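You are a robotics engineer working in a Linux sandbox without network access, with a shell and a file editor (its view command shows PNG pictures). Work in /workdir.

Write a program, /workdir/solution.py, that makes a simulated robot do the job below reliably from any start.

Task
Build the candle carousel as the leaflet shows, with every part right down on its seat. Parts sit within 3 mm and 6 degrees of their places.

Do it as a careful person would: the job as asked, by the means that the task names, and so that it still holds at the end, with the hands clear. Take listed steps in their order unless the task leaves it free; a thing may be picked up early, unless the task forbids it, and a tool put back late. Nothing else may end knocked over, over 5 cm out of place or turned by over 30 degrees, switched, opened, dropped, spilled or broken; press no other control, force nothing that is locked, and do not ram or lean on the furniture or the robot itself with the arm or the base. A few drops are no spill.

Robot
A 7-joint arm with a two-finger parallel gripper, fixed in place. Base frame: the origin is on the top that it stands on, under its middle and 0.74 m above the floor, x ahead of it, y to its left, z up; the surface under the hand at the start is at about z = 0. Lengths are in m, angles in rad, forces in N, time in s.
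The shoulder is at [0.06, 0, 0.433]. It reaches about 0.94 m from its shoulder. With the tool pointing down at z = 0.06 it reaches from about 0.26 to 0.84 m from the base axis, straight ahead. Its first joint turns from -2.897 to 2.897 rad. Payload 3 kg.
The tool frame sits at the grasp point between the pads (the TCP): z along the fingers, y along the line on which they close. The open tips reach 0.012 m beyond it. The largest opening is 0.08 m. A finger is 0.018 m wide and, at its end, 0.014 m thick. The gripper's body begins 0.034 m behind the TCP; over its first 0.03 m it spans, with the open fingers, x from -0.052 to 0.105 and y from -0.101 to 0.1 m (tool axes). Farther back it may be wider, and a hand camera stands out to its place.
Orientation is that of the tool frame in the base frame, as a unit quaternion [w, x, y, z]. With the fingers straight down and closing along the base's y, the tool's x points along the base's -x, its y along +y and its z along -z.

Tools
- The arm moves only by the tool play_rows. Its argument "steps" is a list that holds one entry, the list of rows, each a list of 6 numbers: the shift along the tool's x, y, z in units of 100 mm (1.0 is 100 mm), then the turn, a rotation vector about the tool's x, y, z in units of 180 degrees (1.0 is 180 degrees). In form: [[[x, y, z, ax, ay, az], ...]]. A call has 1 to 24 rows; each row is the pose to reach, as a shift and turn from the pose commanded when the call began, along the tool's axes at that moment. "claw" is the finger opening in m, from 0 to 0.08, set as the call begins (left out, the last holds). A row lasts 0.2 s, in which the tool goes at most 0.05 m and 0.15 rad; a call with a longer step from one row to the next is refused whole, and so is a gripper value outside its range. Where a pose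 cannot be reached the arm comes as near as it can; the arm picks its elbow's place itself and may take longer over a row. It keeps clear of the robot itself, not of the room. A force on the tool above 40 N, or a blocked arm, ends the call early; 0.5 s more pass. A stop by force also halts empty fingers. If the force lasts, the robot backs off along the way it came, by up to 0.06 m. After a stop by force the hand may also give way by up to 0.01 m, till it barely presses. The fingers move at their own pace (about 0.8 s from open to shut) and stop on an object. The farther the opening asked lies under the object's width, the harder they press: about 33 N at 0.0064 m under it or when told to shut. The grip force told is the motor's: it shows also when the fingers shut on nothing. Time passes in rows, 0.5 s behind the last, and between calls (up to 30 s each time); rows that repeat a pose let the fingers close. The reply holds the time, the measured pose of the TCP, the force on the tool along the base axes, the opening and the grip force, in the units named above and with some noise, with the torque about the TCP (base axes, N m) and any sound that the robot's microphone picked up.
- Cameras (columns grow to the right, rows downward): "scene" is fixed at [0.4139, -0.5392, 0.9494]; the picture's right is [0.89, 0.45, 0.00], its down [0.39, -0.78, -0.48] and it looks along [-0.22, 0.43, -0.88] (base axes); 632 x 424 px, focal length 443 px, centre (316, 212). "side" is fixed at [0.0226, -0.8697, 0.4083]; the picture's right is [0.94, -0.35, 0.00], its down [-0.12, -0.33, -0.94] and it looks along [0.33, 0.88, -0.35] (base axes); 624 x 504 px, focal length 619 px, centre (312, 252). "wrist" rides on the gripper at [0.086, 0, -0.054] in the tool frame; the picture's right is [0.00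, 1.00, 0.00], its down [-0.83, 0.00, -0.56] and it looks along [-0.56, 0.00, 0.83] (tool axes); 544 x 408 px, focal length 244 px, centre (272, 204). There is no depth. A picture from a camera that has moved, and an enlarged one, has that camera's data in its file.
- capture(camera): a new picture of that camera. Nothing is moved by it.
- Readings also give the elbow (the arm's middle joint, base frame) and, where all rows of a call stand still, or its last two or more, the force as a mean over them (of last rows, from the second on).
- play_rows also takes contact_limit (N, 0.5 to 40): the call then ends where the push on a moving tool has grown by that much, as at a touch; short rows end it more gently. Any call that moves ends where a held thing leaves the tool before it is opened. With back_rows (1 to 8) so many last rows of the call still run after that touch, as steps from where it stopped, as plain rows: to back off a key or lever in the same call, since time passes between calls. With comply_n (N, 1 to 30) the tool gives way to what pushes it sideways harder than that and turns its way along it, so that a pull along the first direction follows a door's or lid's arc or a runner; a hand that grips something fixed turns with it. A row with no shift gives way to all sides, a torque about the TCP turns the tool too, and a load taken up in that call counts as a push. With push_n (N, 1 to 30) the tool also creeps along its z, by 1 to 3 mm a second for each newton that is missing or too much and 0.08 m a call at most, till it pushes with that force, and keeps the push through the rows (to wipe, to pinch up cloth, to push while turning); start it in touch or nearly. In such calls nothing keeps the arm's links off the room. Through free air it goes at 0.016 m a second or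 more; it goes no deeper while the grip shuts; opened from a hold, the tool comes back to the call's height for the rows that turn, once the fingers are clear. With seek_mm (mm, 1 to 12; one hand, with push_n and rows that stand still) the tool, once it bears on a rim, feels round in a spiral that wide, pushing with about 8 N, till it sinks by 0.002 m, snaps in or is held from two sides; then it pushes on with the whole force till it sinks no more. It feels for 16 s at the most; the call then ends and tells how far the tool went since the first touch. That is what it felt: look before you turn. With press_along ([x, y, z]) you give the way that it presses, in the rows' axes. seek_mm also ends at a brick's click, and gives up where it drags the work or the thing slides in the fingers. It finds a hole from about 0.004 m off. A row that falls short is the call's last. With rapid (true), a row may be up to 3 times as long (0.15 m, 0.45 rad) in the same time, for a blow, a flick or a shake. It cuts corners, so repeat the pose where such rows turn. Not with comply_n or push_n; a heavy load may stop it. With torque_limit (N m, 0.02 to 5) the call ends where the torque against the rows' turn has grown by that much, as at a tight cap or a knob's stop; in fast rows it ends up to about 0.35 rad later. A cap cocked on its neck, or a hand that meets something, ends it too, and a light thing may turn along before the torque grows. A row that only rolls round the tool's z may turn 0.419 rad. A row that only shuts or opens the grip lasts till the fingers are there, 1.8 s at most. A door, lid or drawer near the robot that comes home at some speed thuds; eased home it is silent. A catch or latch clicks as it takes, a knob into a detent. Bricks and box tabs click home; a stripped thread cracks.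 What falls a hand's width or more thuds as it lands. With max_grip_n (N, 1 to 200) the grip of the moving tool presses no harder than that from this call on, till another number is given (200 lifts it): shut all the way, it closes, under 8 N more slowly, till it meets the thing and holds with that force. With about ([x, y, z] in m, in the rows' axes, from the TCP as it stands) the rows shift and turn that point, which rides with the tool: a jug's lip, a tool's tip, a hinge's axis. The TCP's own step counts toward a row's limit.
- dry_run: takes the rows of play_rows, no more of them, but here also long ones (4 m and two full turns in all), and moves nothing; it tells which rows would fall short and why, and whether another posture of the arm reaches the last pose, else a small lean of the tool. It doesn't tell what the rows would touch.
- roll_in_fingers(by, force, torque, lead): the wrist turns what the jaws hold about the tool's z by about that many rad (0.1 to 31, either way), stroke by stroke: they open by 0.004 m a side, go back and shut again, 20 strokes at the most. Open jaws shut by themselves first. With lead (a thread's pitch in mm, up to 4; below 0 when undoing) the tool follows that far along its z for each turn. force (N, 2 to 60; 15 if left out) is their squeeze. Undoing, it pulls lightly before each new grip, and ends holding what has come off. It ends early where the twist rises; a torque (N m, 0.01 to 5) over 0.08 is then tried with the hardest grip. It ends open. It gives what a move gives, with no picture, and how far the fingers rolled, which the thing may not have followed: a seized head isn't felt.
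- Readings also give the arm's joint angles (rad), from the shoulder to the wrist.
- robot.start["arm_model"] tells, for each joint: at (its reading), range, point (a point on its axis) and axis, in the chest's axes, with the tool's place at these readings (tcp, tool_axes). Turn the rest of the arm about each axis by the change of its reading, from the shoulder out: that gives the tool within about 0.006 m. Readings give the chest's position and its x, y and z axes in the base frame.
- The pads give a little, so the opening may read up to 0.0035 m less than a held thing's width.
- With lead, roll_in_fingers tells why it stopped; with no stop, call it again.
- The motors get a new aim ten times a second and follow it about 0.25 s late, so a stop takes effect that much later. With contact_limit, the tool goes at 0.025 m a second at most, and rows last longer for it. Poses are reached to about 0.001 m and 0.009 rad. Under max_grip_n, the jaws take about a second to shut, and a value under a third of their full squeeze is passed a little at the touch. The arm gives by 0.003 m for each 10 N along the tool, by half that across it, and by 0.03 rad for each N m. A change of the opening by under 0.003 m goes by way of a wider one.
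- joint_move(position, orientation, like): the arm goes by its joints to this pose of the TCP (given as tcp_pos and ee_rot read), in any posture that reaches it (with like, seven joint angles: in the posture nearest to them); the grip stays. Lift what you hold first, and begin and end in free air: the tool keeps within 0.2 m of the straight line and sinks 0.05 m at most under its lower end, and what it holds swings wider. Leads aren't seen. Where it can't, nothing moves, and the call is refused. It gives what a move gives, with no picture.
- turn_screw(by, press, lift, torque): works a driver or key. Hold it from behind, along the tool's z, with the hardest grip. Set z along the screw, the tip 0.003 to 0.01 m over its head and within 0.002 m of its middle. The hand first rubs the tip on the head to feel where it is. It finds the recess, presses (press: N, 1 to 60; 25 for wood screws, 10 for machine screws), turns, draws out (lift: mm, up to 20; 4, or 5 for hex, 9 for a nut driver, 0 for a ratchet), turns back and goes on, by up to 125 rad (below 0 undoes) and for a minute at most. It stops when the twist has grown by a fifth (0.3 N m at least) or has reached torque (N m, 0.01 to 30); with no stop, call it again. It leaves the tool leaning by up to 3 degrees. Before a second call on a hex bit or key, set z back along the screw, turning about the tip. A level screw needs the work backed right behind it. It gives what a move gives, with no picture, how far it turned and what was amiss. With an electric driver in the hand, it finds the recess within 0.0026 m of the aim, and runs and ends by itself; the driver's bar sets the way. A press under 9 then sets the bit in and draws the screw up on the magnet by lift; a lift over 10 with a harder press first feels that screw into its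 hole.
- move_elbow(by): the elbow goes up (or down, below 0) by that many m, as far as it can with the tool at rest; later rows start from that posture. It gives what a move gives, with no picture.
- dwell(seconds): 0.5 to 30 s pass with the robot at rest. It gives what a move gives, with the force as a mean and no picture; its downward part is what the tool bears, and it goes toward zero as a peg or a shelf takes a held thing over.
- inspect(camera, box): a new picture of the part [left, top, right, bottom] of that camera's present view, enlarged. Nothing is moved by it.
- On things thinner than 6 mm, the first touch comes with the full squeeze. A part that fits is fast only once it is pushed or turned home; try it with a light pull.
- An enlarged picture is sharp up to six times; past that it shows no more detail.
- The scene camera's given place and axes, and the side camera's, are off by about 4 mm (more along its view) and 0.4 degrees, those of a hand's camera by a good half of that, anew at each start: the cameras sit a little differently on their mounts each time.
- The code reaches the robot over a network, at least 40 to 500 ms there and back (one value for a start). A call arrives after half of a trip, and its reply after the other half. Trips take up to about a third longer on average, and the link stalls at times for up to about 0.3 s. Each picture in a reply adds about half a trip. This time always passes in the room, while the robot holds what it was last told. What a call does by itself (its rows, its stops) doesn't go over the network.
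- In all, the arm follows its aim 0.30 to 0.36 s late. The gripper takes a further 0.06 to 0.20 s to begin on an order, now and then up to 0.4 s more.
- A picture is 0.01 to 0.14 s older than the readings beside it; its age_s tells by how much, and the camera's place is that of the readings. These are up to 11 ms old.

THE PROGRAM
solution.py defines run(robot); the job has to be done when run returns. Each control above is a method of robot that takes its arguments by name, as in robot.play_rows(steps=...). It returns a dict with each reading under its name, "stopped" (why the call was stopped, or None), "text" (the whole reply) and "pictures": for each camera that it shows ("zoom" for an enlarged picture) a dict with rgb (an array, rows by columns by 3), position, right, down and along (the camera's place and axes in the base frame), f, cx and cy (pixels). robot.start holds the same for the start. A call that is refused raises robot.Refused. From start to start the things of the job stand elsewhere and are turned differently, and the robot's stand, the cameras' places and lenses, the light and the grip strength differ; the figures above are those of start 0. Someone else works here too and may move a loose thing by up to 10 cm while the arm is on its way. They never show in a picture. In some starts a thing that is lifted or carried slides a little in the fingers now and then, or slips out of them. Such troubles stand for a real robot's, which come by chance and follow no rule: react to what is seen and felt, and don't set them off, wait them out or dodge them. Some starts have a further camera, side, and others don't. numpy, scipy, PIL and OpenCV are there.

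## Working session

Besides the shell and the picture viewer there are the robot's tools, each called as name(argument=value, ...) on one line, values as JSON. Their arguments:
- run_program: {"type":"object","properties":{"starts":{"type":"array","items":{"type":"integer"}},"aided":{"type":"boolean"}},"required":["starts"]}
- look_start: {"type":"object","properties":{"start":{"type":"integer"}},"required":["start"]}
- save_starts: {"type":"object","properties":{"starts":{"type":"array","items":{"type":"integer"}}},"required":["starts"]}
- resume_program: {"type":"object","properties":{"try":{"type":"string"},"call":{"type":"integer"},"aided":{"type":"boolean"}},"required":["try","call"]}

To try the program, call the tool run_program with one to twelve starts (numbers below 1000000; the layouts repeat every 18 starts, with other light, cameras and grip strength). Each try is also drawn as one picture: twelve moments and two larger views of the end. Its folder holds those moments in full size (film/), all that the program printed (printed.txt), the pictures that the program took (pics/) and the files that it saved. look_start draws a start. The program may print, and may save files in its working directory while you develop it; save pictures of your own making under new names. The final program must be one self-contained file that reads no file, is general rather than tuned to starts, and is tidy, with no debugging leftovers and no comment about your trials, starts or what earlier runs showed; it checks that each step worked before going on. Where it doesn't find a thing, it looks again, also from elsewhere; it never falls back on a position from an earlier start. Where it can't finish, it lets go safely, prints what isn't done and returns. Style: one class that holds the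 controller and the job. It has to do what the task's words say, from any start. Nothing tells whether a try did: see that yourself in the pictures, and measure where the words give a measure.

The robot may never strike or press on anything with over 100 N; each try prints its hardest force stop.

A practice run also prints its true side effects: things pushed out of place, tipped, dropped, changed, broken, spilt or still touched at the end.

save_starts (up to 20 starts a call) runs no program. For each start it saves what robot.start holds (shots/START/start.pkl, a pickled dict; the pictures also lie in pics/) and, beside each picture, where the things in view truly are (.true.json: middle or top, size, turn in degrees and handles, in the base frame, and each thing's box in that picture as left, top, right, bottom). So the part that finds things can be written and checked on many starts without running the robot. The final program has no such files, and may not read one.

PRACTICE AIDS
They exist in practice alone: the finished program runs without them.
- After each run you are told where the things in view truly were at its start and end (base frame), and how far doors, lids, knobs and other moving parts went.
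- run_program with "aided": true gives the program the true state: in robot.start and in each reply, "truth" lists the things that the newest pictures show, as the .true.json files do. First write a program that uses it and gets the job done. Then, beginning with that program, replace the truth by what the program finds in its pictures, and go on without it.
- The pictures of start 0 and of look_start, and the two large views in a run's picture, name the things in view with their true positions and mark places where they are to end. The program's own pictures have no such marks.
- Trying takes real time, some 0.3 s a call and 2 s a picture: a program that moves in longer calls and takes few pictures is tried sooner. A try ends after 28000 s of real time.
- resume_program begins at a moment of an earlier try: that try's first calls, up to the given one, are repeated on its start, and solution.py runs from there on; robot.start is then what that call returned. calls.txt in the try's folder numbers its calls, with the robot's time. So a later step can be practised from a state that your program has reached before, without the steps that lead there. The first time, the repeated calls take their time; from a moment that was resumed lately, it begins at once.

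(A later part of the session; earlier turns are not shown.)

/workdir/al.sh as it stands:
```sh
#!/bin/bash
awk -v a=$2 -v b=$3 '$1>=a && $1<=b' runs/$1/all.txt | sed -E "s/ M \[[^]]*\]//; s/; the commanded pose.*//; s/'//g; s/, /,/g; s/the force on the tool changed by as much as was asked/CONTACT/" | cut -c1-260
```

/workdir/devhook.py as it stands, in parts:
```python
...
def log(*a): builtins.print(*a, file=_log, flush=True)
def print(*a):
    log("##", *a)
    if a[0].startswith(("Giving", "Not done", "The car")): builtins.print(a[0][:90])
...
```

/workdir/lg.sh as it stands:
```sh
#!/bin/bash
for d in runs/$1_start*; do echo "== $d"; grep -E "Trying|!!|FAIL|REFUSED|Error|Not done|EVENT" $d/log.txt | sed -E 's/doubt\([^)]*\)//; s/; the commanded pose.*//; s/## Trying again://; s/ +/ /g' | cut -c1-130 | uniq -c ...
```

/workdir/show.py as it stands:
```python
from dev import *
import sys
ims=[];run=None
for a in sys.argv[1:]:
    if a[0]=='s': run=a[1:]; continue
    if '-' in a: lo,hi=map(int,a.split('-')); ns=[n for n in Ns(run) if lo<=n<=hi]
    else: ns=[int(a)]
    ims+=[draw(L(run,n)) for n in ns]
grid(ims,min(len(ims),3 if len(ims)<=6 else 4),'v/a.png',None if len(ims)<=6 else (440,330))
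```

run_program(starts=[37,45,46,47,48,49,50,51,52,54,55,56], aided=true)

```text
start 37: the program ran to its end; ended at 872 s after 495 calls; force stops 0; side effects: none; picture: runs/021_start37/film.png
truly, at the start (base frame, m): carousel base middle [0.254, -0.014, 0.02], turned -93.0 degrees; turntable middle [0.163, -0.23, 0.088], turned -56.0 degrees; fir tree middle [0.481, 0.321, 0.031], turned -58.0 degrees; gnome middle [0.191, 0.353, 0.032], turned -57.0 degrees; turned pillar middle [0.314, 0.353, 0.077], turned -64.0 degrees; candle cup middle [0.362, -0.561, 0.015], turned -171.0 degrees; thin candle middle [0.267, 0.33, 0.048], turned -64.0 degrees; turned pillar middle [0.336, 0.308, 0.077], turned -64.0 degrees; candle cup middle [0.181, -0.39, 0.015], turned 61.0 degrees; thin candle middle [0.289, 0.285, 0.048], turned -64.0 degrees; turned pillar middle [0.358, 0.263, 0.077], turned -64.0 degrees; candle cup middle [0.337, -0.495, 0.015], turned -5.0 degrees; thin candle middle [0.312, 0.24, 0.048], turned -64.0 degrees; turned pillar middle [0.38, 0.218, 0.077], turned -64.0 degrees; candle cup middle [0.413, -0.145, 0.015], turned -142.0 degrees; thin candle middle [0.334, 0.195, 0.048], turned -64.0 degrees
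truly, at the end (base frame, m): carousel base middle [0.374, 0.007, 0.02], turned -58.0 degrees; turntable middle [0.374, 0.007, 0.113], turned -61.0 degrees; fir tree middle [0.39, -0.022, 0.073], turned -132.0 degrees; gnome middle [0.358, 0.036, 0.074], turned -60.0 degrees; turned pillar middle [0.39, 0.073, 0.088], turned -88.0 degrees; candle cup middle [0.453, 0.056, 0.038], turned -138.0 degrees; thin candle middle [0.453, 0.056, 0.075], turned -104.0 degrees; turned pillar middle [0.441, -0.009, 0.088], turned -28.0 degrees; candle cup middle [0.296, -0.042, 0.038], turned 2.0 degrees; thin candle middle [0.423, -0.072, 0.075], turned -102.0 degrees; turned pillar middle [0.359, -0.059, 0.088], turned -88.0 degrees; candle cup middle [0.423, -0.072, 0.038], turned 161.0 degrees; thin candle middle [0.296, -0.042, 0.075], turned 167.0 degrees; turned pillar middle [0.308, 0.023, 0.088], turned 63.0 degrees; candle cup middle [0.325, 0.086, 0.038], turned 39.0 degrees; thin candle middle [0.326, 0.085, 0.075], turned 31.0 degrees
The carousel is built.
real 944 s, in calls 826 s

start 45: the program ran to its end; ended at 790 s after 480 calls; force stops 0; side effects: none; picture: runs/021_start45/film.png
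truly, at the start (base frame, m): carousel base middle [0.291, -0.002, 0.02], turned -90.0 degrees; turntable middle [0.162, -0.241, 0.088], turned -96.0 degrees; fir tree middle [0.593, 0.289, 0.031], turned -130.0 degrees; gnome middle [0.576, 0.229, 0.032], turned -114.0 degrees; turned pillar middle [0.497, 0.242, 0.077], turned -90.0 degrees; candle cup middle [-0.004, -0.349, 0.015], turned -72.0 degrees; thin candle middle [0.445, 0.242, 0.048], turned -90.0 degrees; turned pillar middle [0.497, 0.192, 0.077], turned -90.0 degrees; candle cup middle [0.184, -0.504, 0.015], turned -62.0 degrees; thin candle middle [0.445, 0.192, 0.048], turned -90.0 degrees; turned pillar middle [0.497, 0.142, 0.077], turned -90.0 degrees; candle cup middle [0.118, -0.437, 0.015], turned 34.0 degrees; thin candle middle [0.445, 0.142, 0.048], turned -90.0 degrees; turned pillar middle [0.497, 0.092, 0.077], turned -90.0 degrees; candle cup middle [0.347, -0.2, 0.015], turned -86.0 degrees; thin candle middle [0.445, 0.092, 0.048], turned -90.0 degrees
truly, at the end (base frame, m): carousel base middle [0.351, -0.081, 0.02], turned -61.0 degrees; turntable middle [0.351, -0.081, 0.113], turned 30.0 degrees; fir tree middle [0.38, -0.065, 0.073], turned 124.0 degrees; gnome middle [0.323, -0.097, 0.074], turned 79.0 degrees; turned pillar middle [0.417, -0.1, 0.088], turned -121.0 degrees; candle cup middle [0.306, 0.0, 0.038], turned 123.0 degrees; thin candle middle [0.397, -0.162, 0.075], turned 179.0 degrees; turned pillar middle [0.333, -0.147, 0.088], turned -76.0 degrees; candle cup middle [0.27, -0.127, 0.038], turned 27.0 degrees; thin candle middle [0.271, -0.127, 0.075], turned -31.0 degrees; turned pillar middle [0.286, -0.063, 0.088], turned -107.0 degrees; candle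 cup middle [0.432, -0.036, 0.038], turned -87.0 degrees; thin candle middle [0.306, -0.001, 0.075], turned 30.0 degrees; turned pillar middle [0.37, -0.016, 0.088], turned -1.0 degrees; candle cup middle [0.397, -0.162, 0.038], turned -147.0 degrees; thin candle middle [0.432, -0.036, 0.075], turned -45.0 degrees
The carousel is built.
real 883 s, in calls 761 s

start 46: the program ran to its end; ended at 833 s after 552 calls; force stops 0; side effects: none; picture: runs/021_start46/film.png
truly, at the start (base frame, m): carousel base middle [0.317, 0.181, 0.02], turned -94.0 degrees; turntable middle [0.257, -0.021, 0.088], turned -88.0 degrees; fir tree middle [0.149, 0.635, 0.031], turned -178.0 degrees; gnome middle [0.535, 0.456, 0.032], turned -2.0 degrees; turned pillar middle [0.432, 0.498, 0.077], turned -97.0 degrees; candle cup middle [0.179, -0.304, 0.015], turned 86.0 degrees; thin candle middle [0.38, 0.505, 0.048], turned -97.0 degrees; turned pillar middle [0.425, 0.449, 0.077], turned -97.0 degrees; candle cup middle [0.201, -0.173, 0.015], turned 27.0 degrees; thin candle middle [0.374, 0.455, 0.048], turned -97.0 degrees; turned pillar middle [0.419, 0.399, 0.077], turned -97.0 degrees; candle cup middle [0.197, -0.235, 0.015], turned 138.0 degrees; thin candle middle [0.367, 0.406, 0.048], turned -97.0 degrees; turned pillar middle [0.412, 0.35, 0.077], turned -97.0 degrees; candle cup middle [0.497, 0.265, 0.015], turned 52.0 degrees; thin candle middle [0.361, 0.356, 0.048], turned -97.0 degrees
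truly, at the end (base frame, m): carousel base middle [0.356, 0.181, 0.02], turned -104.0 degrees; turntable middle [0.356, 0.181, 0.113], turned -102.0 degrees; fir tree middle [0.35, 0.149, 0.073], turned 4.0 degrees; gnome middle [0.363, 0.213, 0.074], turned -15.0 degrees; turned pillar middle [0.414, 0.216, 0.088], turned -133.0 degrees; candle cup middle [0.447, 0.159, 0.038], turned 178.0 degrees; thin candle middle [0.447, 0.159, 0.075], turned -163.0 degrees; turned pillar middle [0.392, 0.123, 0.088], turned -43.0 degrees; candle cup middle [0.266, 0.203, 0.038], turned -121.0 degrees; thin candle middle [0.334, 0.09, 0.075], turned -147.0 degrees; turned pillar middle [0.298, 0.145, 0.088], turned -118.0 degrees; candle cup middle [0.334, 0.09, 0.038], turned 110.0 degrees; thin candle middle [0.266, 0.204, 0.075], turned -133.0 degrees; turned pillar middle [0.321, 0.239, 0.088], turned 16.0 degrees; candle cup middle [0.379, 0.272, 0.038], turned 132.0 degrees; thin candle middle [0.379, 0.272, 0.075], turned 121.0 degrees
The carousel is built.
real 950 s, in calls 811 s

start 47: the program ran to its end; ended at 781 s after 505 calls; force stops 0; side effects: none; picture: runs/021_start47/film.png
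truly, at the start (base frame, m): carousel base middle [0.275, 0.07, 0.02], turned -90.0 degrees; turntable middle [0.224, -0.177, 0.088], turned -87.0 degrees; fir tree middle [0.252, 0.508, 0.031], turned 109.0 degrees; gnome middle [0.15, 0.56, 0.032], turned -62.0 degrees; turned pillar middle [0.423, 0.385, 0.077], turned -93.0 degrees; candle cup middle [0.357, -0.115, 0.015], turned 71.0 degrees; thin candle middle [0.371, 0.387, 0.048], turned -93.0 degrees; turned pillar middle [0.42, 0.335, 0.077], turned -93.0 degrees; candle cup middle [0.098, -0.253, 0.015], turned -76.0 degrees; thin candle middle [0.368, 0.337, 0.048], turned -93.0 degrees; turned pillar middle [0.418, 0.285, 0.077], turned -93.0 degrees; candle cup middle [0.158, -0.377, 0.015], turned 40.0 degrees; thin candle middle [0.366, 0.287, 0.048], turned -93.0 degrees; turned pillar middle [0.416, 0.235, 0.077], turned -93.0 degrees; candle cup middle [0.423, 0.001, 0.015], turned -89.0 degrees; thin candle middle [0.364, 0.238, 0.048], turned -93.0 degrees
truly, at the end (base frame, m): carousel base middle [0.334, -0.011, 0.02], turned -48.0 degrees; turntable middle [0.333, -0.011, 0.113], turned 43.0 degrees; fir tree middle [0.357, 0.011, 0.073], turned 2.0 degrees; gnome middle [0.309, -0.033, 0.074], turned 12.0 degrees; turned pillar middle [0.401, -0.014, 0.088], turned -138.0 degrees; candle cup middle [0.396, -0.079, 0.038], turned -52.0 degrees; thin candle middle [0.396, -0.079, 0.075], turned 162.0 degrees; turned pillar middle [0.33, -0.079, 0.088], turned -78.0 degrees; candle cup middle [0.272, 0.058, 0.038], turned 127.0 degrees; thin candle middle [0.264, -0.073, 0.075], turned -180.0 degrees; turned pillar middle [0.265, -0.007, 0.088], turned -94.0 degrees; candle cup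 middle [0.264, -0.073, 0.038], turned 97.0 degrees; thin candle middle [0.272, 0.058, 0.075], turned 177.0 degrees; turned pillar middle [0.337, 0.057, 0.088], turned -18.0 degrees; candle cup middle [0.402, 0.052, 0.038], turned -152.0 degrees; thin candle middle [0.403, 0.052, 0.075], turned -33.0 degrees
The carousel is built.
real 909 s, in calls 782 s

start 48: the program ran to its end; ended at 846 s after 547 calls; force stops 0; side effects: none; picture: runs/021_start48/film.png
truly, at the start (base frame, m): carousel base middle [0.254, 0.084, 0.02], turned -86.0 degrees; turntable middle [0.193, -0.15, 0.088], turned -67.0 degrees; fir tree middle [0.459, 0.465, 0.031], turned -89.0 degrees; gnome middle [0.211, 0.55, 0.032], turned 158.0 degrees; turned pillar middle [0.381, 0.44, 0.077], turned -83.0 degrees; candle cup middle [0.193, -0.284, 0.015], turned -163.0 degrees; thin candle middle [0.33, 0.434, 0.048], turned -83.0 degrees; turned pillar middle [0.387, 0.39, 0.077], turned -83.0 degrees; candle cup middle [0.098, -0.324, 0.015], turned 63.0 degrees; thin candle middle [0.336, 0.384, 0.048], turned -83.0 degrees; turned pillar middle [0.393, 0.34, 0.077], turned -83.0 degrees; candle cup middle [0.177, -0.38, 0.015], turned 30.0 degrees; thin candle middle [0.341, 0.334, 0.048], turned -83.0 degrees; turned pillar middle [0.399, 0.291, 0.077], turned -83.0 degrees; candle cup middle [0.413, 0.053, 0.015], turned -39.0 degrees; thin candle middle [0.347, 0.285, 0.048], turned -83.0 degrees
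truly, at the end (base frame, m): carousel base middle [0.372, 0.124, 0.02], turned -98.0 degrees; turntable middle [0.372, 0.124, 0.113], turned -3.0 degrees; fir tree middle [0.405, 0.123, 0.073], turned 146.0 degrees; gnome middle [0.339, 0.126, 0.074], turned -71.0 degrees; turned pillar middle [0.413, 0.069, 0.088], turned 156.0 degrees; candle cup middle [0.386, 0.216, 0.038], turned 23.0 degrees; thin candle middle [0.358, 0.032, 0.075], turned 111.0 degrees; turned pillar middle [0.318, 0.083, 0.088], turned -129.0 degrees; candle cup middle [0.28, 0.137, 0.038], turned -46.0 degrees; thin candle middle [0.28, 0.137, 0.075], turned -174.0 degrees; turned pillar middle [0.332, 0.179, 0.088], turned 51.0 degrees; candle cup middle [0.359, 0.032, 0.038], turned -9.0 degrees; thin candle middle [0.385, 0.216, 0.075], turned 6.0 degrees; turned pillar middle [0.427, 0.165, 0.088], turned -8.0 degrees; candle cup middle [0.464, 0.111, 0.038], turned 151.0 degrees; thin candle middle [0.464, 0.111, 0.075], turned -158.0 degrees
The carousel is built.
real 982 s, in calls 839 s

start 49: the program ran to its end; ended at 692 s after 447 calls; force stops 0; side effects: none; picture: runs/021_start49/film.png
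truly, at the start (base frame, m): carousel base middle [0.242, 0.281, 0.02], turned -87.0 degrees; turntable middle [0.205, 0.045, 0.088], turned -84.0 degrees; fir tree middle [0.526, 0.361, 0.031], turned -152.0 degrees; gnome middle [0.227, 0.705, 0.032], turned 5.0 degrees; turned pillar middle [0.356, 0.62, 0.077], turned -79.0 degrees; candle cup middle [0.418, 0.136, 0.015], turned -93.0 degrees; thin candle middle [0.305, 0.61, 0.048], turned -79.0 degrees; turned pillar middle [0.365, 0.571, 0.077], turned -79.0 degrees; candle cup middle [0.309, -0.206, 0.015], turned 76.0 degrees; thin candle middle [0.314, 0.561, 0.048], turned -79.0 degrees; turned pillar middle [0.375, 0.522, 0.077], turned -79.0 degrees; candle cup middle [0.245, -0.261, 0.015], turned -116.0 degrees; thin candle middle [0.324, 0.512, 0.048], turned -79.0 degrees; turned pillar middle [0.384, 0.473, 0.077], turned -79.0 degrees; candle cup middle [0.417, 0.274, 0.015], turned -159.0 degrees; thin candle middle [0.333, 0.463, 0.048], turned -79.0 degrees
truly, at the end (base frame, m): carousel base middle [0.243, 0.301, 0.02], turned -90.0 degrees; turntable middle [0.243, 0.301, 0.113], turned -93.0 degrees; fir tree middle [0.241, 0.269, 0.073], turned 101.0 degrees; gnome middle [0.244, 0.334, 0.074], turned -89.0 degrees; turned pillar middle [0.291, 0.349, 0.088], turned -149.0 degrees; candle cup middle [0.149, 0.3, 0.038], turned 177.0 degrees; thin candle middle [0.335, 0.301, 0.075], turned 165.0 degrees; turned pillar middle [0.291, 0.253, 0.088], turned -15.0 degrees; candle cup middle [0.243, 0.208, 0.038], turned -164.0 degrees; thin candle middle [0.244, 0.208, 0.075], turned -119.0 degrees; turned pillar middle [0.195, 0.253, 0.088], turned -90.0 degrees; candle cup middle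 [0.335, 0.301, 0.038], turned -116.0 degrees; thin candle middle [0.149, 0.301, 0.075], turned 90.0 degrees; turned pillar middle [0.194, 0.349, 0.088], turned 45.0 degrees; candle cup middle [0.242, 0.394, 0.038], turned -158.0 degrees; thin candle middle [0.242, 0.394, 0.075], turned 14.0 degrees
The carousel is built.
real 820 s, in calls 707 s

start 50: the program ran to its end; ended at 814 s after 465 calls; force stops 0; side effects: none; picture: runs/021_start50/film.png
truly, at the start (base frame, m): carousel base middle [0.256, 0.084, 0.02], turned -93.0 degrees; turntable middle [0.189, -0.154, 0.088], turned -71.0 degrees; fir tree middle [0.397, 0.546, 0.031], turned 103.0 degrees; gnome middle [0.169, 0.451, 0.032], turned -10.0 degrees; turned pillar middle [0.4, 0.452, 0.077], turned -85.0 degrees; candle cup middle [0.199, -0.346, 0.015], turned 72.0 degrees; thin candle middle [0.349, 0.448, 0.048], turned -85.0 degrees; turned pillar middle [0.405, 0.402, 0.077], turned -85.0 degrees; candle cup middle [0.373, -0.089, 0.015], turned -111.0 degrees; thin candle middle [0.353, 0.398, 0.048], turned -85.0 degrees; turned pillar middle [0.409, 0.352, 0.077], turned -85.0 degrees; candle cup middle [0.402, -0.397, 0.015], turned 87.0 degrees; thin candle middle [0.357, 0.348, 0.048], turned -85.0 degrees; turned pillar middle [0.413, 0.302, 0.077], turned -85.0 degrees; candle cup middle [-0.014, -0.236, 0.015], turned 95.0 degrees; thin candle middle [0.361, 0.298, 0.048], turned -85.0 degrees
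truly, at the end (base frame, m): carousel base middle [0.338, 0.083, 0.02], turned -132.0 degrees; turntable middle [0.337, 0.083, 0.113], turned -43.0 degrees; fir tree middle [0.362, 0.061, 0.073], turned -120.0 degrees; gnome middle [0.313, 0.105, 0.074], turned 68.0 degrees; turned pillar middle [0.341, 0.015, 0.088], turned 137.0 degrees; candle cup middle [0.4, 0.151, 0.038], turned 165.0 degrees; thin candle middle [0.275, 0.014, 0.075], turned 47.0 degrees; turned pillar middle [0.27, 0.08, 0.088], turned -148.0 degrees; candle cup middle [0.406, 0.021, 0.038], turned -93.0 degrees; thin candle middle [0.269, 0.145, 0.075], turned 63.0 degrees; turned pillar middle [0.334, 0.151, 0.088], turned 17.0 degrees; candle cup middle [0.275, 0.014, 0.038], turned 165.0 degrees; thin candle middle [0.4, 0.151, 0.075], turned -12.0 degrees; turned pillar middle [0.405, 0.086, 0.088], turned -28.0 degrees; candle cup middle [0.269, 0.145, 0.038], turned 7.0 degrees; thin candle middle [0.406, 0.021, 0.075], turned -87.0 degrees
The carousel is built.
real 926 s, in calls 800 s

start 51: the program ran to its end; ended at 695 s after 484 calls; force stops 0; side effects: none; picture: runs/021_start51/film.png
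truly, at the start (base frame, m): carousel base middle [0.253, 0.077, 0.02], turned -90.0 degrees; turntable middle [0.175, -0.117, 0.088], turned -70.0 degrees; fir tree middle [0.233, 0.538, 0.031], turned 125.0 degrees; gnome middle [0.245, 0.439, 0.032], turned 158.0 degrees; turned pillar middle [0.439, 0.416, 0.077], turned -96.0 degrees; candle cup middle [0.287, -0.449, 0.015], turned -157.0 degrees; thin candle middle [0.387, 0.422, 0.048], turned -96.0 degrees; turned pillar middle [0.434, 0.367, 0.077], turned -96.0 degrees; candle cup middle [0.182, -0.328, 0.015], turned 155.0 degrees; thin candle middle [0.382, 0.372, 0.048], turned -96.0 degrees; turned pillar middle [0.428, 0.317, 0.077], turned -96.0 degrees; candle cup middle [0.369, -0.084, 0.015], turned 154.0 degrees; thin candle middle [0.376, 0.322, 0.048], turned -96.0 degrees; turned pillar middle [0.423, 0.267, 0.077], turned -96.0 degrees; candle cup middle [0.441, 0.11, 0.015], turned -15.0 degrees; thin candle middle [0.371, 0.273, 0.048], turned -96.0 degrees
truly, at the end (base frame, m): carousel base middle [0.354, 0.078, 0.02], turned -134.0 degrees; turntable middle [0.354, 0.078, 0.113], turned -44.0 degrees; fir tree middle [0.378, 0.055, 0.073], turned 8.0 degrees; gnome middle [0.33, 0.1, 0.074], turned 79.0 degrees; turned pillar middle [0.355, 0.01, 0.088], turned 120.0 degrees; candle cup middle [0.29, 0.011, 0.038], turned 84.0 degrees; thin candle middle [0.29, 0.01, 0.075], turned 46.0 degrees; turned pillar middle [0.287, 0.077, 0.088], turned -149.0 degrees; candle cup middle [0.288, 0.142, 0.038], turned -24.0 degrees; thin candle middle [0.287, 0.142, 0.075], turned 48.0 degrees; turned pillar middle [0.353, 0.146, 0.088], turned 16.0 degrees; candle cup middle [0.421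, 0.013, 0.038], turned 155.0 degrees; thin candle middle [0.42, 0.144, 0.075], turned -14.0 degrees; turned pillar middle [0.422, 0.079, 0.088], turned -14.0 degrees; candle cup middle [0.419, 0.144, 0.038], turned -74.0 degrees; thin candle middle [0.422, 0.013, 0.075], turned -74.0 degrees
The carousel is built.
real 852 s, in calls 726 s

start 52: the program ran to its end; ended at 862 s after 500 calls; force stops 0; side effects: none; picture: runs/021_start52/film.png
truly, at the start (base frame, m): carousel base middle [0.282, 0.186, 0.02], turned -85.0 degrees; turntable middle [0.219, -0.046, 0.088], turned -75.0 degrees; fir tree middle [0.008, 0.531, 0.031], turned 31.0 degrees; gnome middle [0.158, 0.682, 0.032], turned 56.0 degrees; turned pillar middle [0.462, 0.503, 0.077], turned -109.0 degrees; candle cup middle [0.119, -0.266, 0.015], turned -169.0 degrees; thin candle middle [0.413, 0.52, 0.048], turned -109.0 degrees; turned pillar middle [0.446, 0.456, 0.077], turned -109.0 degrees; candle cup middle [0.311, -0.329, 0.015], turned -84.0 degrees; thin candle middle [0.397, 0.473, 0.048], turned -109.0 degrees; turned pillar middle [0.43, 0.409, 0.077], turned -109.0 degrees; candle cup middle [0.188, -0.168, 0.015], turned -21.0 degrees; thin candle middle [0.381, 0.425, 0.048], turned -109.0 degrees; turned pillar middle [0.414, 0.361, 0.077], turned -109.0 degrees; candle cup middle [0.402, 0.008, 0.015], turned 176.0 degrees; thin candle middle [0.364, 0.378, 0.048], turned -109.0 degrees
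truly, at the end (base frame, m): carousel base middle [0.322, 0.226, 0.02], turned -94.0 degrees; turntable middle [0.322, 0.226, 0.113], turned -7.0 degrees; fir tree middle [0.355, 0.223, 0.073], turned -50.0 degrees; gnome middle [0.29, 0.23, 0.074], turned -41.0 degrees; turned pillar middle [0.367, 0.174, 0.088], turned 130.0 degrees; candle cup middle [0.229, 0.234, 0.038], turned 66.0 degrees; thin candle middle [0.314, 0.133, 0.075], turned 70.0 degrees; turned pillar middle [0.27, 0.182, 0.088], turned -125.0 degrees; candle cup middle [0.315, 0.134, 0.038], turned 165.0 degrees; thin candle middle [0.229, 0.234, 0.075], turned 100.0 degrees; turned pillar middle [0.278, 0.278, 0.088], turned 39.0 degrees; candle cup middle [0.329, 0.319, 0.038], turned 108.0 degrees; thin candle middle [0.329, 0.319, 0.075], turned 130.0 degrees; turned pillar middle [0.374, 0.27, 0.088], turned 14.0 degrees; candle cup middle [0.415, 0.219, 0.038], turned 37.0 degrees; thin candle middle [0.415, 0.219, 0.075], turned -154.0 degrees
The carousel is built.
real 966 s, in calls 835 s

start 54: the program ran to its end; ended at 848 s after 453 calls; force stops 0; side effects: none; picture: runs/021_start54/film.png
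truly, at the start (base frame, m): carousel base middle [0.275, 0.07, 0.02], turned -90.0 degrees; turntable middle [0.195, -0.159, 0.088], turned -72.0 degrees; fir tree middle [0.217, 0.506, 0.031], turned 87.0 degrees; gnome middle [0.048, 0.363, 0.032], turned 142.0 degrees; turned pillar middle [0.346, 0.429, 0.077], turned -81.0 degrees; candle cup middle [0.199, -0.271, 0.015], turned -32.0 degrees; thin candle middle [0.294, 0.42, 0.048], turned -81.0 degrees; turned pillar middle [0.354, 0.379, 0.077], turned -81.0 degrees; candle cup middle [0.288, -0.438, 0.015], turned -4.0 degrees; thin candle middle [0.303, 0.371, 0.048], turned -81.0 degrees; turned pillar middle [0.362, 0.33, 0.077], turned -81.0 degrees; candle cup middle [0.103, -0.3, 0.015], turned -90.0 degrees; thin candle middle [0.311, 0.321, 0.048], turned -81.0 degrees; turned pillar middle [0.37, 0.281, 0.077], turned -81.0 degrees; candle cup middle [0.33, -0.079, 0.015], turned -110.0 degrees; thin candle middle [0.319, 0.272, 0.048], turned -81.0 degrees
truly, at the end (base frame, m): carousel base middle [0.356, 0.089, 0.02], turned -132.0 degrees; turntable middle [0.355, 0.09, 0.113], turned -47.0 degrees; fir tree middle [0.378, 0.066, 0.073], turned -18.0 degrees; turned pillar middle [0.359, 0.022, 0.088], turned 153.0 degrees; candle cup middle [0.417, 0.159, 0.038], turned 76.0 degrees; thin candle middle [0.293, 0.02, 0.075], turned 63.0 degrees; turned pillar middle [0.288, 0.086, 0.088], turned -147.0 degrees; candle cup middle [0.293, 0.02, 0.038], turned -136.0 degrees; thin candle middle [0.286, 0.151, 0.075], turned 63.0 degrees; turned pillar middle [0.352, 0.157, 0.088], turned 18.0 degrees; candle cup middle [0.286, 0.151, 0.038], turned 139.0 degrees; thin candle middle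 [0.417, 0.158, 0.075], turned -11.0 degrees; turned pillar middle [0.424, 0.093, 0.088], turned -12.0 degrees; candle cup middle [0.425, 0.027, 0.038], turned -107.0 degrees; thin candle middle [0.425, 0.027, 0.075], turned -87.0 degrees; top cross middle [0.355, 0.09, 0.144], turned -177.0 degrees
The carousel is built.
real 910 s, in calls 784 s

start 55: the program ran to its end; ended at 779 s after 522 calls; force stops 0; side effects: none; picture: runs/021_start55/film.png
truly, at the start (base frame, m): carousel base middle [0.254, -0.014, 0.02], turned -93.0 degrees; turntable middle [0.163, -0.23, 0.088], turned -56.0 degrees; fir tree middle [0.481, 0.321, 0.031], turned -58.0 degrees; gnome middle [0.191, 0.353, 0.032], turned -57.0 degrees; turned pillar middle [0.314, 0.353, 0.077], turned -64.0 degrees; candle cup middle [0.362, -0.562, 0.015], turned -171.0 degrees; thin candle middle [0.267, 0.33, 0.048], turned -64.0 degrees; turned pillar middle [0.336, 0.308, 0.077], turned -64.0 degrees; candle cup middle [0.181, -0.39, 0.015], turned 61.0 degrees; thin candle middle [0.289, 0.285, 0.048], turned -64.0 degrees; turned pillar middle [0.358, 0.263, 0.077], turned -64.0 degrees; candle cup middle [0.337, -0.495, 0.015], turned -5.0 degrees; thin candle middle [0.312, 0.24, 0.048], turned -64.0 degrees; turned pillar middle [0.38, 0.218, 0.077], turned -64.0 degrees; candle cup middle [0.413, -0.145, 0.015], turned -142.0 degrees; thin candle middle [0.334, 0.195, 0.048], turned -64.0 degrees
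truly, at the end (base frame, m): carousel base middle [0.354, -0.014, 0.02], turned -138.0 degrees; turntable middle [0.354, -0.014, 0.113], turned -51.0 degrees; fir tree middle [0.374, -0.039, 0.073], turned -113.0 degrees; gnome middle [0.333, 0.011, 0.074], turned -91.0 degrees; turned pillar middle [0.351, -0.082, 0.088], turned 163.0 degrees; candle cup middle [0.285, -0.077, 0.038], turned -70.0 degrees; thin candle middle [0.284, -0.077, 0.075], turned 75.0 degrees; turned pillar middle [0.286, -0.011, 0.088], turned -138.0 degrees; candle cup middle [0.423, 0.049, 0.038], turned 163.0 degrees; thin candle middle [0.29, 0.054, 0.075], turned 28.0 degrees; turned pillar middle [0.357, 0.054, 0.088], turned 12.0 degrees; candle cup middle [0.291, 0.055, 0.038], turned -114.0 degrees; thin candle middle [0.423, 0.049, 0.075], turned -29.0 degrees; turned pillar middle [0.422, -0.017, 0.088], turned -33.0 degrees; candle cup middle [0.417, -0.082, 0.038], turned -84.0 degrees; thin candle middle [0.417, -0.082, 0.075], turned -92.0 degrees
The carousel is built.
real 897 s, in calls 769 s

start 56: the program ran to its end; ended at 695 s after 481 calls; force stops 0; side effects: none; picture: runs/021_start56/film.png
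truly, at the start (base frame, m): carousel base middle [0.264, 0.09, 0.02], turned -92.0 degrees; turntable middle [0.186, -0.162, 0.088], turned -81.0 degrees; fir tree middle [0.29, 0.461, 0.031], turned -66.0 degrees; gnome middle [0.501, 0.302, 0.032], turned 102.0 degrees; turned pillar middle [0.417, 0.444, 0.077], turned -96.0 degrees; candle cup middle [0.146, -0.445, 0.015], turned 170.0 degrees; thin candle middle [0.365, 0.449, 0.048], turned -96.0 degrees; turned pillar middle [0.412, 0.394, 0.077], turned -96.0 degrees; candle cup middle [0.183, -0.279, 0.015], turned 142.0 degrees; thin candle middle [0.36, 0.4, 0.048], turned -96.0 degrees; turned pillar middle [0.406, 0.344, 0.077], turned -96.0 degrees; candle cup middle [0.02, -0.304, 0.015], turned -48.0 degrees; thin candle middle [0.355, 0.35, 0.048], turned -96.0 degrees; turned pillar middle [0.401, 0.295, 0.077], turned -96.0 degrees; candle cup middle [0.335, -0.106, 0.015], turned 25.0 degrees; thin candle middle [0.349, 0.3, 0.048], turned -96.0 degrees
truly, at the end (base frame, m): carousel base middle [0.344, 0.089, 0.02], turned -131.0 degrees; turntable middle [0.344, 0.089, 0.113], turned -42.0 degrees; fir tree middle [0.368, 0.067, 0.073], turned -163.0 degrees; gnome middle [0.319, 0.111, 0.074], turned -92.0 degrees; turned pillar middle [0.348, 0.022, 0.088], turned 153.0 degrees; candle cup middle [0.283, 0.019, 0.038], turned 59.0 degrees; thin candle middle [0.283, 0.019, 0.075], turned 39.0 degrees; turned pillar middle [0.276, 0.085, 0.088], turned -144.0 degrees; candle cup middle [0.405, 0.159, 0.038], turned -110.0 degrees; thin candle middle [0.275, 0.151, 0.075], turned 172.0 degrees; turned pillar middle [0.34, 0.157, 0.088], turned 18.0 degrees; candle cup middle [0.274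, 0.151, 0.038], turned -135.0 degrees; thin candle middle [0.405, 0.159, 0.075], turned -10.0 degrees; turned pillar middle [0.412, 0.094, 0.088], turned -12.0 degrees; candle cup middle [0.413, 0.028, 0.038], turned 13.0 degrees; thin candle middle [0.413, 0.028, 0.075], turned -58.0 degrees
The carousel is built.
real 867 s, in calls 741 s
```

```bash
cd /workdir; ./lg.sh 021 12; cat > sh.py <<'EOF'
import glob,re,sys,collections,numpy as np
S=collections.defaultdict(list);Z=collections.defaultdict(list)
for f in sorted(sum([glob.glob(f'runs/{r}_*/log.txt') for r in sys.argv[1:]],[])):
    cur=None; out=[]
    for l in open(f):
        m=re.match(r'(\d+) PLACE (.*?) gap.*lean (-?\d+)',l)
        if m: cur=[m[2],m[1],m[3],[]]; out.append(cur)
        m=re.match(r'##\s+short (\S+) (\d+)',l)
        if m and m[2]=='12': cur[3].append(float(m[1]))
    for k,n,lean,s in out:
        if s: S[k].append(s[-1])
        if len(s)>1 or (s and abs(s[0])>3): print(f[5:-8],n,k,lean,s)
for k,v in S.items(): print(k,len(v),np.percentile(v,[0,5,50,95,100]).round(1))
EOF
python sh.py 021; grep -h "'rows': 24" runs/021_*/all.txt | grep "gap 0.07" | sed -E "s/'//g; s/, /,/g; s/ q \[.*\] \|/ |/; s/play_rows.*last://" | cut -c1-170
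```

```text
== runs/021_start37
 REFUSED 394 joint_move it found no way there; nothing moved [-1.75 0.56 1.94 2.52 2.59 -0.07 -1. ] [0.497 0.095 0.353]
== runs/021_start45
 REFUSED 310 joint_move it found no way there; nothing moved [-1.78 0.5 0.47 2.7 -2.45 -0.12 0.61] [ 0.241 -0.168 0.125]
== runs/021_start46
 50 see turntable FAIL 0.00/232 d(0.6 0.4 1.2) z1.2 err(65.0 -38.3 -0.4) dyaw 4.3
 the turntable is not seen at its place.
 68 EVENT recognise turntable True 0.92/986 z88 tilt 0 err(0.5 -0.4 0.7) dyaw 0.4
 the turntable is otherwise than the move was planned for.
 the turntable is not seen clearly in the fingers.
 102 see turntable FAIL 0.03/198 d(-2.2 -1.3 0.0) z1.3 err(-21.1 -9.1 0.8) dyaw -3.5
 the turntable is not seen at its place.
 122 EVENT recognise turntable True 0.98/812 z88 tilt 0 err(0.6 -0.2 0.7) dyaw 0.1
== runs/021_start47
 REFUSED 308 joint_move it found no way there; nothing moved [ 0.33 0.25 -0.01 2.94 -2.12 0.33 -3. ] [0.252 0.077 0.108]
 REFUSED 309 joint_move it found no way there; nothing moved [ 0.33 0.25 -0.01 2.94 -2.12 0.33 -3. ] [0.252 0.077 0.108]
 REFUSED 310 joint_move it found no way there; nothing moved [ 0.33 0.25 -0.01 2.94 -2.12 0.33 -3. ] [0.252 0.077 0.108]
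 !! 310 play_rows None ["out of reach, approached as far as the arm can: row 4 (row 4: the arm would meet the robot's body; short 
 !! 311 play_rows None ["out of reach, approached as far as the arm can: row 1 (row 1: the arm would meet the robot's body; short 
 !! 319 play_rows None ["out of reach, approached as far as the arm can: row 9 (row 9: the arm would meet the robot's body; short 
 REFUSED 333 joint_move it found no way there; nothing moved [-1.81 0.6 0.58 2.82 -2.47 0.06 0.45] [ 0.245 -0.092 0.109]
 REFUSED 423 joint_move it found no way there; nothing moved [-1.43 0.22 0.49 2.58 -2.46 -0.42 -2.54] [ 0.335 -0.165 0.223]
== runs/021_start48
 !! 41 play_rows stopped in row 9: the held thing left the tool
 the candle cup has slipped out of the fingers.
 61 EVENT recognise candle cup True 0.85/626 z16 tilt 0 err(-0.4 -0.6 0.5)
 264 see top cross FAIL 0.27/326 d(-3.6 -3.0 -0.4) z0.8 
 the top cross is not seen at its place.
 282 EVENT recognise top cross True 0.96/706 z7 tilt 0 
== runs/021_start49
== runs/021_start50
== runs/021_start51
 the pillar is otherwise than the move was planned for.
== runs/021_start52
 REFUSED 254 joint_move it found no way there; nothing moved [ 0.32 -0.49 -0.05 2.84 -0.83 0.58 -3.57] [0.446 0.079 0.364]
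 328 see candle cup FAIL 0.00/256 d(0.0 -0.0 0.6) z0.6 err(48.6 -16.9 -0.0)
 the candle cup is not seen at its place.
 347 EVENT recognise candle cup True 0.97/630 z16 tilt 1 err(0.3 -0.7 0.6)
== runs/021_start54
== runs/021_start55
 !! 218 joint_move the held thing left the tool
 the top cross has slipped out of the fingers.
 236 EVENT recognise top cross True 0.99/698 z6 tilt 0 
 !! 245 play_rows stopped in row 8: the held thing left the tool
 the top cross has slipped out of the fingers.
 264 EVENT recognise top cross True 0.99/690 z6 tilt 0 
== runs/021_start56
 REFUSED 322 joint_move it found no way there; nothing moved [-1.33 0.83 0.41 2.58 -2.58 -0.33 -2.93] [ 0.276 -0.008 0.11 ]
021_start37 82 gnome 61 [10.4, 10.9, 2.0]
021_start37 399 candle 30 [-5.3]
021_start46 422 candle -18 [11.1, 12.3, -0.8]
021_start48 128 gnome 62 [2.8, 1.4]
021_start48 422 candle -17 [12.8, 10.9, -0.5]
021_start51 75 turntable 70 [13.3, 13.2, -0.2]
021_start52 144 pillar 40 [12.5, 12.4, 13.3, 12.6, 0.7]
021_start52 382 candle -10 [11.3, 11.7, -0.5]
021_start54 78 gnome 62 [10.9, 2.0]
021_start54 338 candle -18 [12.3, 0.4]
021_start56 325 candle cup 39 [2.8, 1.6]
021_start56 425 candle 70 [-3.7]
021_start56 457 fan wheel 29 [2.6, 2.6]
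turntable 12 [-1.1 -0.9 -0.1  0.5  0.6]
gnome 12 [-1.9 -1.3  1.   2.   2. ]
fir tree 12 [-1.  -0.9 -0.4  0.5  1.2]
pillar 48 [-1.2 -0.5  0.6  1.5  2.4]
top cross 12 [-0.2 -0.1  0.4  1.1  1.2]
candle cup 48 [-2.  -1.3 -0.2  0.8  1.6]
candle 48 [-5.3 -2.  -0.6  0.4  0.4]
fan wheel 12 [-0.1  0.   0.8  2.2  2.6]
42  [0.449,-0.954,0.08,0.034,-0.0,-0.191]} -> t 88.0 [0.38,0.0409,0.0405] F [0.1,0.1,-4.5] M [0.16,-0.01,0.02] gap 0.075 41.2 | None []
60  [-0.033,-0.937,-0.013,0.058,0.0,-0.154]} -> t 112.4 [0.3848,-0.0892,0.0428] F [0.2,-0.7,-5.9] M [-0.02,-0.16,0.02] gap 0.0749 29.0 | None []
41  [-0.237,-0.259,-0.042,-0.01,0.0,0.054]} -> t 76.0 [0.3745,0.152,0.042] F [-0.2,-0.5,-3.7] M [-0.15,-0.1,0.02] gap 0.0751 44.0 | None []
80  [-0.704,-0.227,-0.263,0.083,0.002,-0.223]} -> t 139.5 [0.3364,0.0238,0.0434] F [0.3,-0.6,-5.6] M [0.16,0.01,-0.02] gap 0.0747 29.8 | None []
91  [-0.686,1.072,-0.246,-0.026,-0.0,0.071]} -> t 158.8 [0.4011,0.1427,0.0417] F [-2.7,-1.3,0.4] M [0.19,-0.2,0.0] gap 0.0748 27.2 | None []
41  [-0.125,0.134,-0.023,-0.004,-0.0,0.02]} -> t 78.2 [0.2674,0.2766,0.0422] F [-1.4,-0.2,-0.3] M [0.27,0.32,0.03] gap 0.0745 27.5 | None []
41  [-0.742,0.52,-0.136,-0.04,-0.0,0.215]} -> t 91.1 [0.3716,0.0855,0.0433] F [-0.2,0.5,-5.4] M [0.01,-0.17,-0.02] gap 0.0748 22.1 | None []
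59  [-0.892,0.587,-0.322,-0.085,-0.0,0.234]} -> t 102.4 [0.3887,0.0748,0.0423] F [-0.9,0.3,-5.6] M [0.0,-0.19,0.01] gap 0.0746 32.2 | None []
40  [-0.472,-0.048,-0.173,-0.019,0.0,0.052]} -> t 82.7 [0.3454,0.2006,0.042] F [0.2,-0.4,-0.1] M [-0.25,-0.21,-0.03] gap 0.0746 32.5 | None []
42  [-0.44,-0.356,-0.163,-0.083,0.002,0.22]} -> t 92.0 [0.3594,0.0552,0.0419] F [-0.9,-2.4,-0.3] M [-0.05,-0.02,-0.02] gap 0.0746 42.5 | None []
42  [0.902,-0.644,0.162,-0.044,0.0,0.245]} -> t 74.0 [0.3878,-0.0145,0.0417] F [0.2,-0.3,-5.0] M [-0.01,-0.16,0.01] gap 0.0749 32.3 | None []
41  [-0.727,0.496,-0.263,-0.076,-0.001,0.209]} -> t 73.0 [0.3783,0.0918,0.043] F [-0.5,1.4,-5.5] M [-0.04,-0.18,0.0] gap 0.0744 38.4 | None []
```

```bash
cd /workdir && awk '$1>=68 && $1<=104 || /Trying/' runs/021_start46/log.txt | cut -c1-150; ./al.sh 021_start46 73 100 | cut -c1-170; echo; grep -A24 "^144 PLACE" runs/021_start52/log.txt | cut -c1-130; echo; grep -E "!!" runs/021_start47/log.txt | cut -c1-260
```

```text
## Trying again: the turntable is not seen at its place.
   68 guesses turntable views [62, 64, 66, 68] 1s ['(193.1 16.6 88.7) 0', '(193.2 18.6 93.6) 5', '(150.4 13.7 38.6) 85']
   68 EVENT recognise turntable True 0.92/986 z88 tilt 0 err(0.5 -0.4 0.7) dyaw 0.4
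68 t=120 REACH turntable at (192.5 16.6 1.2) cost 0.3 lean 70 yaw -137 out(27.0 25.5 32.9) q[ 0.5  0.4 -0.   2.6 -0.2  1.3 -0. ]
   72 see turntable  0.94/267 d(0.5 0.6 -0.4) z0.8 err(1.0 0.2 0.3) dyaw -0.3
   74 see turntable  0.95/93 d(-0.4 0.3 0.1) z0.9 err(0.7 0.5 0.4) dyaw 0.2
   81 hold 0.81/27 d(3.2 3.8 -34.2) rot(9.0 -4.0 0.3) err(1.0 0.2 -32.9) tilt 2 dyaw -0.9
   81 see base  0.85/187 d(-0.5 -0.1 -0.1) z1.1 err(-0.1 0.3 0.6) dyaw 0.9
## Trying again: the turntable is otherwise than the move was planned for.
   85 hold 0.70/56 d(3.2 2.5 0.1) rot(5.0 -5.8 -0.0) err(1.8 0.9 -33.7) tilt 3 dyaw -1.4
   85 see base  0.78/54 d(0.0 0.2 -0.3) z0.8 err(-0.1 0.5 0.3) dyaw -0.4
85 PLACE turntable gap 3.9 holdy 0.9 cost 0.0 lean 71 yaw -149 out(0.0 0.0 64.0) q[ 0.6  0.5 -0.   2.   0.   1.9 -0. ]
   89 hold 0.50/36 d(-2.4 -5.3 1.0) rot(-34.8 -0.3 6.8) err(-1.5 -1.1 -36.1) tilt 4 dyaw -2.4
## Trying again: the turntable is not seen clearly in the fingers.
   96 hold 0.30/91 d(1.5 5.1 -52.8) rot(20.0 3.2 -0.1) err(-2.9 -0.7 -36.2) tilt 5 dyaw -2.7
   102 see turntable FAIL 0.03/198 d(-2.2 -1.3 0.0) z1.3 err(-21.1 -9.1 0.8) dyaw -3.5
## Trying again: the turntable is not seen at its place.
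73 play_rows {contact_limit: 5,rows: 7,last: [-0.202,0.002,0.46,-0.002,0.0,0.0]} -> t 129.9 [0.1938,0.0198,0.1414] F [-0.4,0.7,0.4] gap 0.0185 0.0 q [0.529,0.454,-0.04,2.
75 play_rows {claw: 0.0,rows: 1,last: [0.0,0.0,0.0,0.0,-0.0,0.0]} -> t 131.5 [0.1937,0.0197,0.1412] F [0.5,1.0,-0.6] gap 0.004 44.3 q [0.529,0.459,-0.04,2.709,-0.257,1.19
76 play_rows {rows: 9,last: [0.188,-0.011,-0.466,0.0,-0.0,-0.0]} -> t 134.0 [0.2237,0.0436,0.1753] F [-0.3,0.4,-1.1] gap 0.004 43.9 q [0.536,0.37,-0.019,2.639,-0.225,1.35
77 play_rows {rows: 2,last: [-0.004,0.02,0.009,0.0,-0.0,-0.0]} -> t 135.2 [0.2213,0.0447,0.1739] F [-0.4,0.4,-0.7] gap 0.004 43.9 q [0.538,0.374,-0.017,2.642,-0.222,1.347
78 joint_move [0.55,0.38,-0.01,2.46,-0.16,1.52,-0.04] -> t 136.6 [0.2707,0.0863,0.2004] F [0.4,0.0,-1.2] gap 0.004 43.9 q [0.539,0.382,-0.005,2.459,-0.161,1.522,-0.033] |
79 joint_move [0.57,0.55,-0.02,2.01,0.01,1.81,-0.01] -> t 138.2 [0.3577,0.1851,0.2311] F [0.6,0.2,-0.9] gap 0.004 43.9 q [0.534,0.555,0.017,2.005,0.0,1.813,0.012] | None 
82 dwell {seconds: 1} -> t 140.9 [0.3577,0.185,0.2311] F [0.1,0.5,-1.3] gap 0.0039 44.4 q [0.534,0.553,0.017,2.005,0.0,1.813,0.012] | None []
83 joint_move [0.58,0.48,-0.03,2.03,0.0,1.87,-0.01] -> t 142.0 [0.3539,0.1814,0.2648] F [0.9,0.4,-1.3] gap 0.0039 44.1 q [0.532,0.473,0.023,2.035,-0.005,1.868,0.009] | No
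86 play_rows {contact_limit: 8,rows: 4,last: [-0.436,-0.007,0.176,-0.005,0.003,0.003]} -> t 145.6 [0.3526,0.1796,0.2168] F [-0.5,0.7,-1.0] gap 0.0039 43.8 q [0.553,0.574,
87 play_rows {contact_limit: 8,rows: 2,last: [0.023,-0.001,-0.005,-0.002,0.001,-0.001]} -> t 146.7 [0.3526,0.1791,0.2186] F [0.8,0.3,-0.3] gap 0.004 43.8 q [0.553,0.576,-
90 dwell {seconds: 1} -> t 149.1 [0.3527,0.1792,0.2186] F [0.1,-0.3,-0.8] gap 0.004 44.0 q [0.553,0.576,-0.007,2.019,0.009,1.792,0.005] | None []
91 play_rows {rows: 7,last: [0.432,0.002,-0.144,-0.0,-0.0,0.0]} -> t 151.2 [0.352,0.1794,0.2652] F [0.2,-0.4,-0.1] gap 0.004 44.2 q [0.55,0.475,-0.003,2.037,0.009,1.876,0
92 joint_move [0.07,0.37,-0.12,2.27,-0.52,1.65,-0.08] -> t 153.0 [0.3755,-0.1276,0.2573] F [0.2,0.1,-0.5] gap 0.004 44.4 q [0.082,0.365,-0.136,2.269,-0.511,1.653,-0.079] 
93 joint_move [-0.44,0.26,-0.26,2.52,-1.07,1.4,-0.15] -> t 155.6 [0.2073,-0.3496,0.2553] F [0.9,0.0,-2.2] gap 0.004 44.2 q [-0.419,0.265,-0.271,2.517,-1.07,1.401,-0.154] 
94 joint_move [-0.94,0.16,-0.39,2.76,-1.63,1.16,-0.23] -> t 157.4 [-0.0179,-0.3718,0.2299] F [0.2,0.1,-1.1] gap 0.004 44.3 q [-0.911,0.166,-0.415,2.763,-1.621,1.154,-0.23
97 play_rows {contact_limit: 3,rows: 21,last: [-0.577,0.008,0.197,0.001,-0.001,-0.001]} -> t 163.0 [-0.0178,-0.3706,0.1689] F [0.6,-0.2,-0.7] gap 0.004 43.8 q [-0.918,0.4
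98 play_rows {contact_limit: 3,rows: 2,last: [0.012,-0.007,0.011,-0.001,0.001,0.001]} -> t 164.1 [-0.0191,-0.3715,0.169] F [-0.4,-0.6,-0.2] gap 0.004 43.7 q [-0.922,0.415
99 play_rows {claw: 0.014,rows: 1,last: [0.0,0.0,0.0,-0.0,0.0,-0.0]} -> t 165.5 [-0.0191,-0.3716,0.169] F [0.5,0.2,0.0] gap 0.0139 0.1 q [-0.922,0.417,-0.387,2.67,-1.63,1
100 play_rows {rows: 8,last: [0.573,-0.004,-0.2,0.0,-0.0,-0.0]} -> t 167.8 [-0.0198,-0.3722,0.2295] F [-0.3,0.1,-0.3] gap 0.0139 0.1 q [-0.901,0.166,-0.435,2.761,-1.623,1

144 PLACE pillar gap 15.8 holdy -0.1 cost 0.0 lean 40 yaw -80 out(0.0 0.0 64.0) q[ 1.2  0.3 -0.1  2.5 -0.5  1.  -0.3]
   148 hold 0.99/357 d(-0.0 0.0 -0.0) rot(0.3 0.3 -0.0) err(0.3 -0.5 0.6)
   148 see base  0.96/913 d(0.4 0.0 -0.8) z-0.2 err(0.8 -0.4 -0.7) dyaw -0.7
##    short 12.5 12 [-0.5, -1.4, -0.7]
   152 hold 0.99/352 d(-0.2 -0.1 -0.0) rot(-0.9 2.1 -0.1) err(0.0 -0.4 0.3) tilt 1
   152 see base  0.96/912 d(-0.0 -0.1 -0.0) z-0.2 err(0.8 -0.5 -0.7) dyaw -0.7
##    short 12.4 12 [-0.4, -1.1, -0.5]
   156 hold 0.99/351 d(-0.1 -0.3 0.2) rot(-2.9 1.2 -0.2) err(0.4 -1.2 0.5)
   156 see base  0.96/915 d(-0.1 0.0 0.2) z-0.1 err(0.8 -0.5 -0.6) dyaw -0.7
##    short 13.3 12 [-1.0, 0.0, -0.5]
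   161 hold 0.97/360 d(0.4 -2.1 -0.1) rot(-25.8 -5.3 13.2) err(0.1 -1.3 0.4) tilt 2
   161 see base  0.94/927 d(0.1 -0.0 -0.2) z-0.3 err(0.9 -0.5 -0.8) dyaw -0.8
##    short 12.6 12 [-0.6, -0.3, -0.7]
   166 hold 0.97/364 d(-0.1 0.2 -0.1) rot(1.5 1.1 0.1) err(0.3 -1.2 -0.0)
   166 see base  0.96/951 d(-0.1 0.2 0.3) z0.1 err(0.8 -0.4 -0.4) dyaw -0.7
##    short 0.7 12 [1.1, -0.3, 1.8]
   171 see base  0.93/1075 d(0.0 0.0 -0.5) z-0.5 err(0.9 -0.3 -1.0) dyaw -0.6
   171 see pillar  0.97/277 d(-0.4 0.2 0.4) z22.5 err(0.3 -0.3 -1.0)
171 t=282 REACH pillar at (446.4 455.4 12.5) cost 0.2 lean 78 yaw 131 out(0.0 0.0 60.0) q[0.4 0.9 0.1 1.7 1.2 1.4 0.5]
   176 see rack  0.95/637 d(-0.6 -0.6 0.1) z0.5 
   176 see pillar  0.98/296 d(0.0 0.0 -0.2) z12.2 err(-0.2 -1.1 -0.3)
   178 see pillar  0.98/250 d(0.0 0.0 0.4) z12.6 err(-0.1 -1.1 0.1)
   186 hold 0.99/370 d(0.4 0.0 -0.4) rot(3.8 -9.5 0.1) err(-0.6 -0.3 0.4) tilt 1
   186 see base  0.98/965 d(-1.1 0.3 0.6) z0.1 err(-0.1 -0.1 -0.4) dyaw -0.6
186 PLACE pillar gap 15.4 holdy -0.3 cost 0.1 lean 78 yaw 115 out(0.0 0.0 64.0) q[ 0.   0.5  0.   2.7  1.2  1.3 -0. ]

   !! 310 play_rows None ["out of reach, approached as far as the arm can: row 4 (row 4: the arm would meet the robot's body; short by 0.005 m and 0.0 rad)"]
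   !! 311 play_rows None ["out of reach, approached as far as the arm can: row 1 (row 1: the arm would meet the robot's body; short by 0.003 m and 0.0 rad)"]
   !! 319 play_rows None ["out of reach, approached as far as the arm can: row 9 (row 9: the arm would meet the robot's body; short by 0.01 m and 0.0 rad)"]
```

```bash
cd /workdir && python show.py s46 75-102
```

```text
(no output)
```

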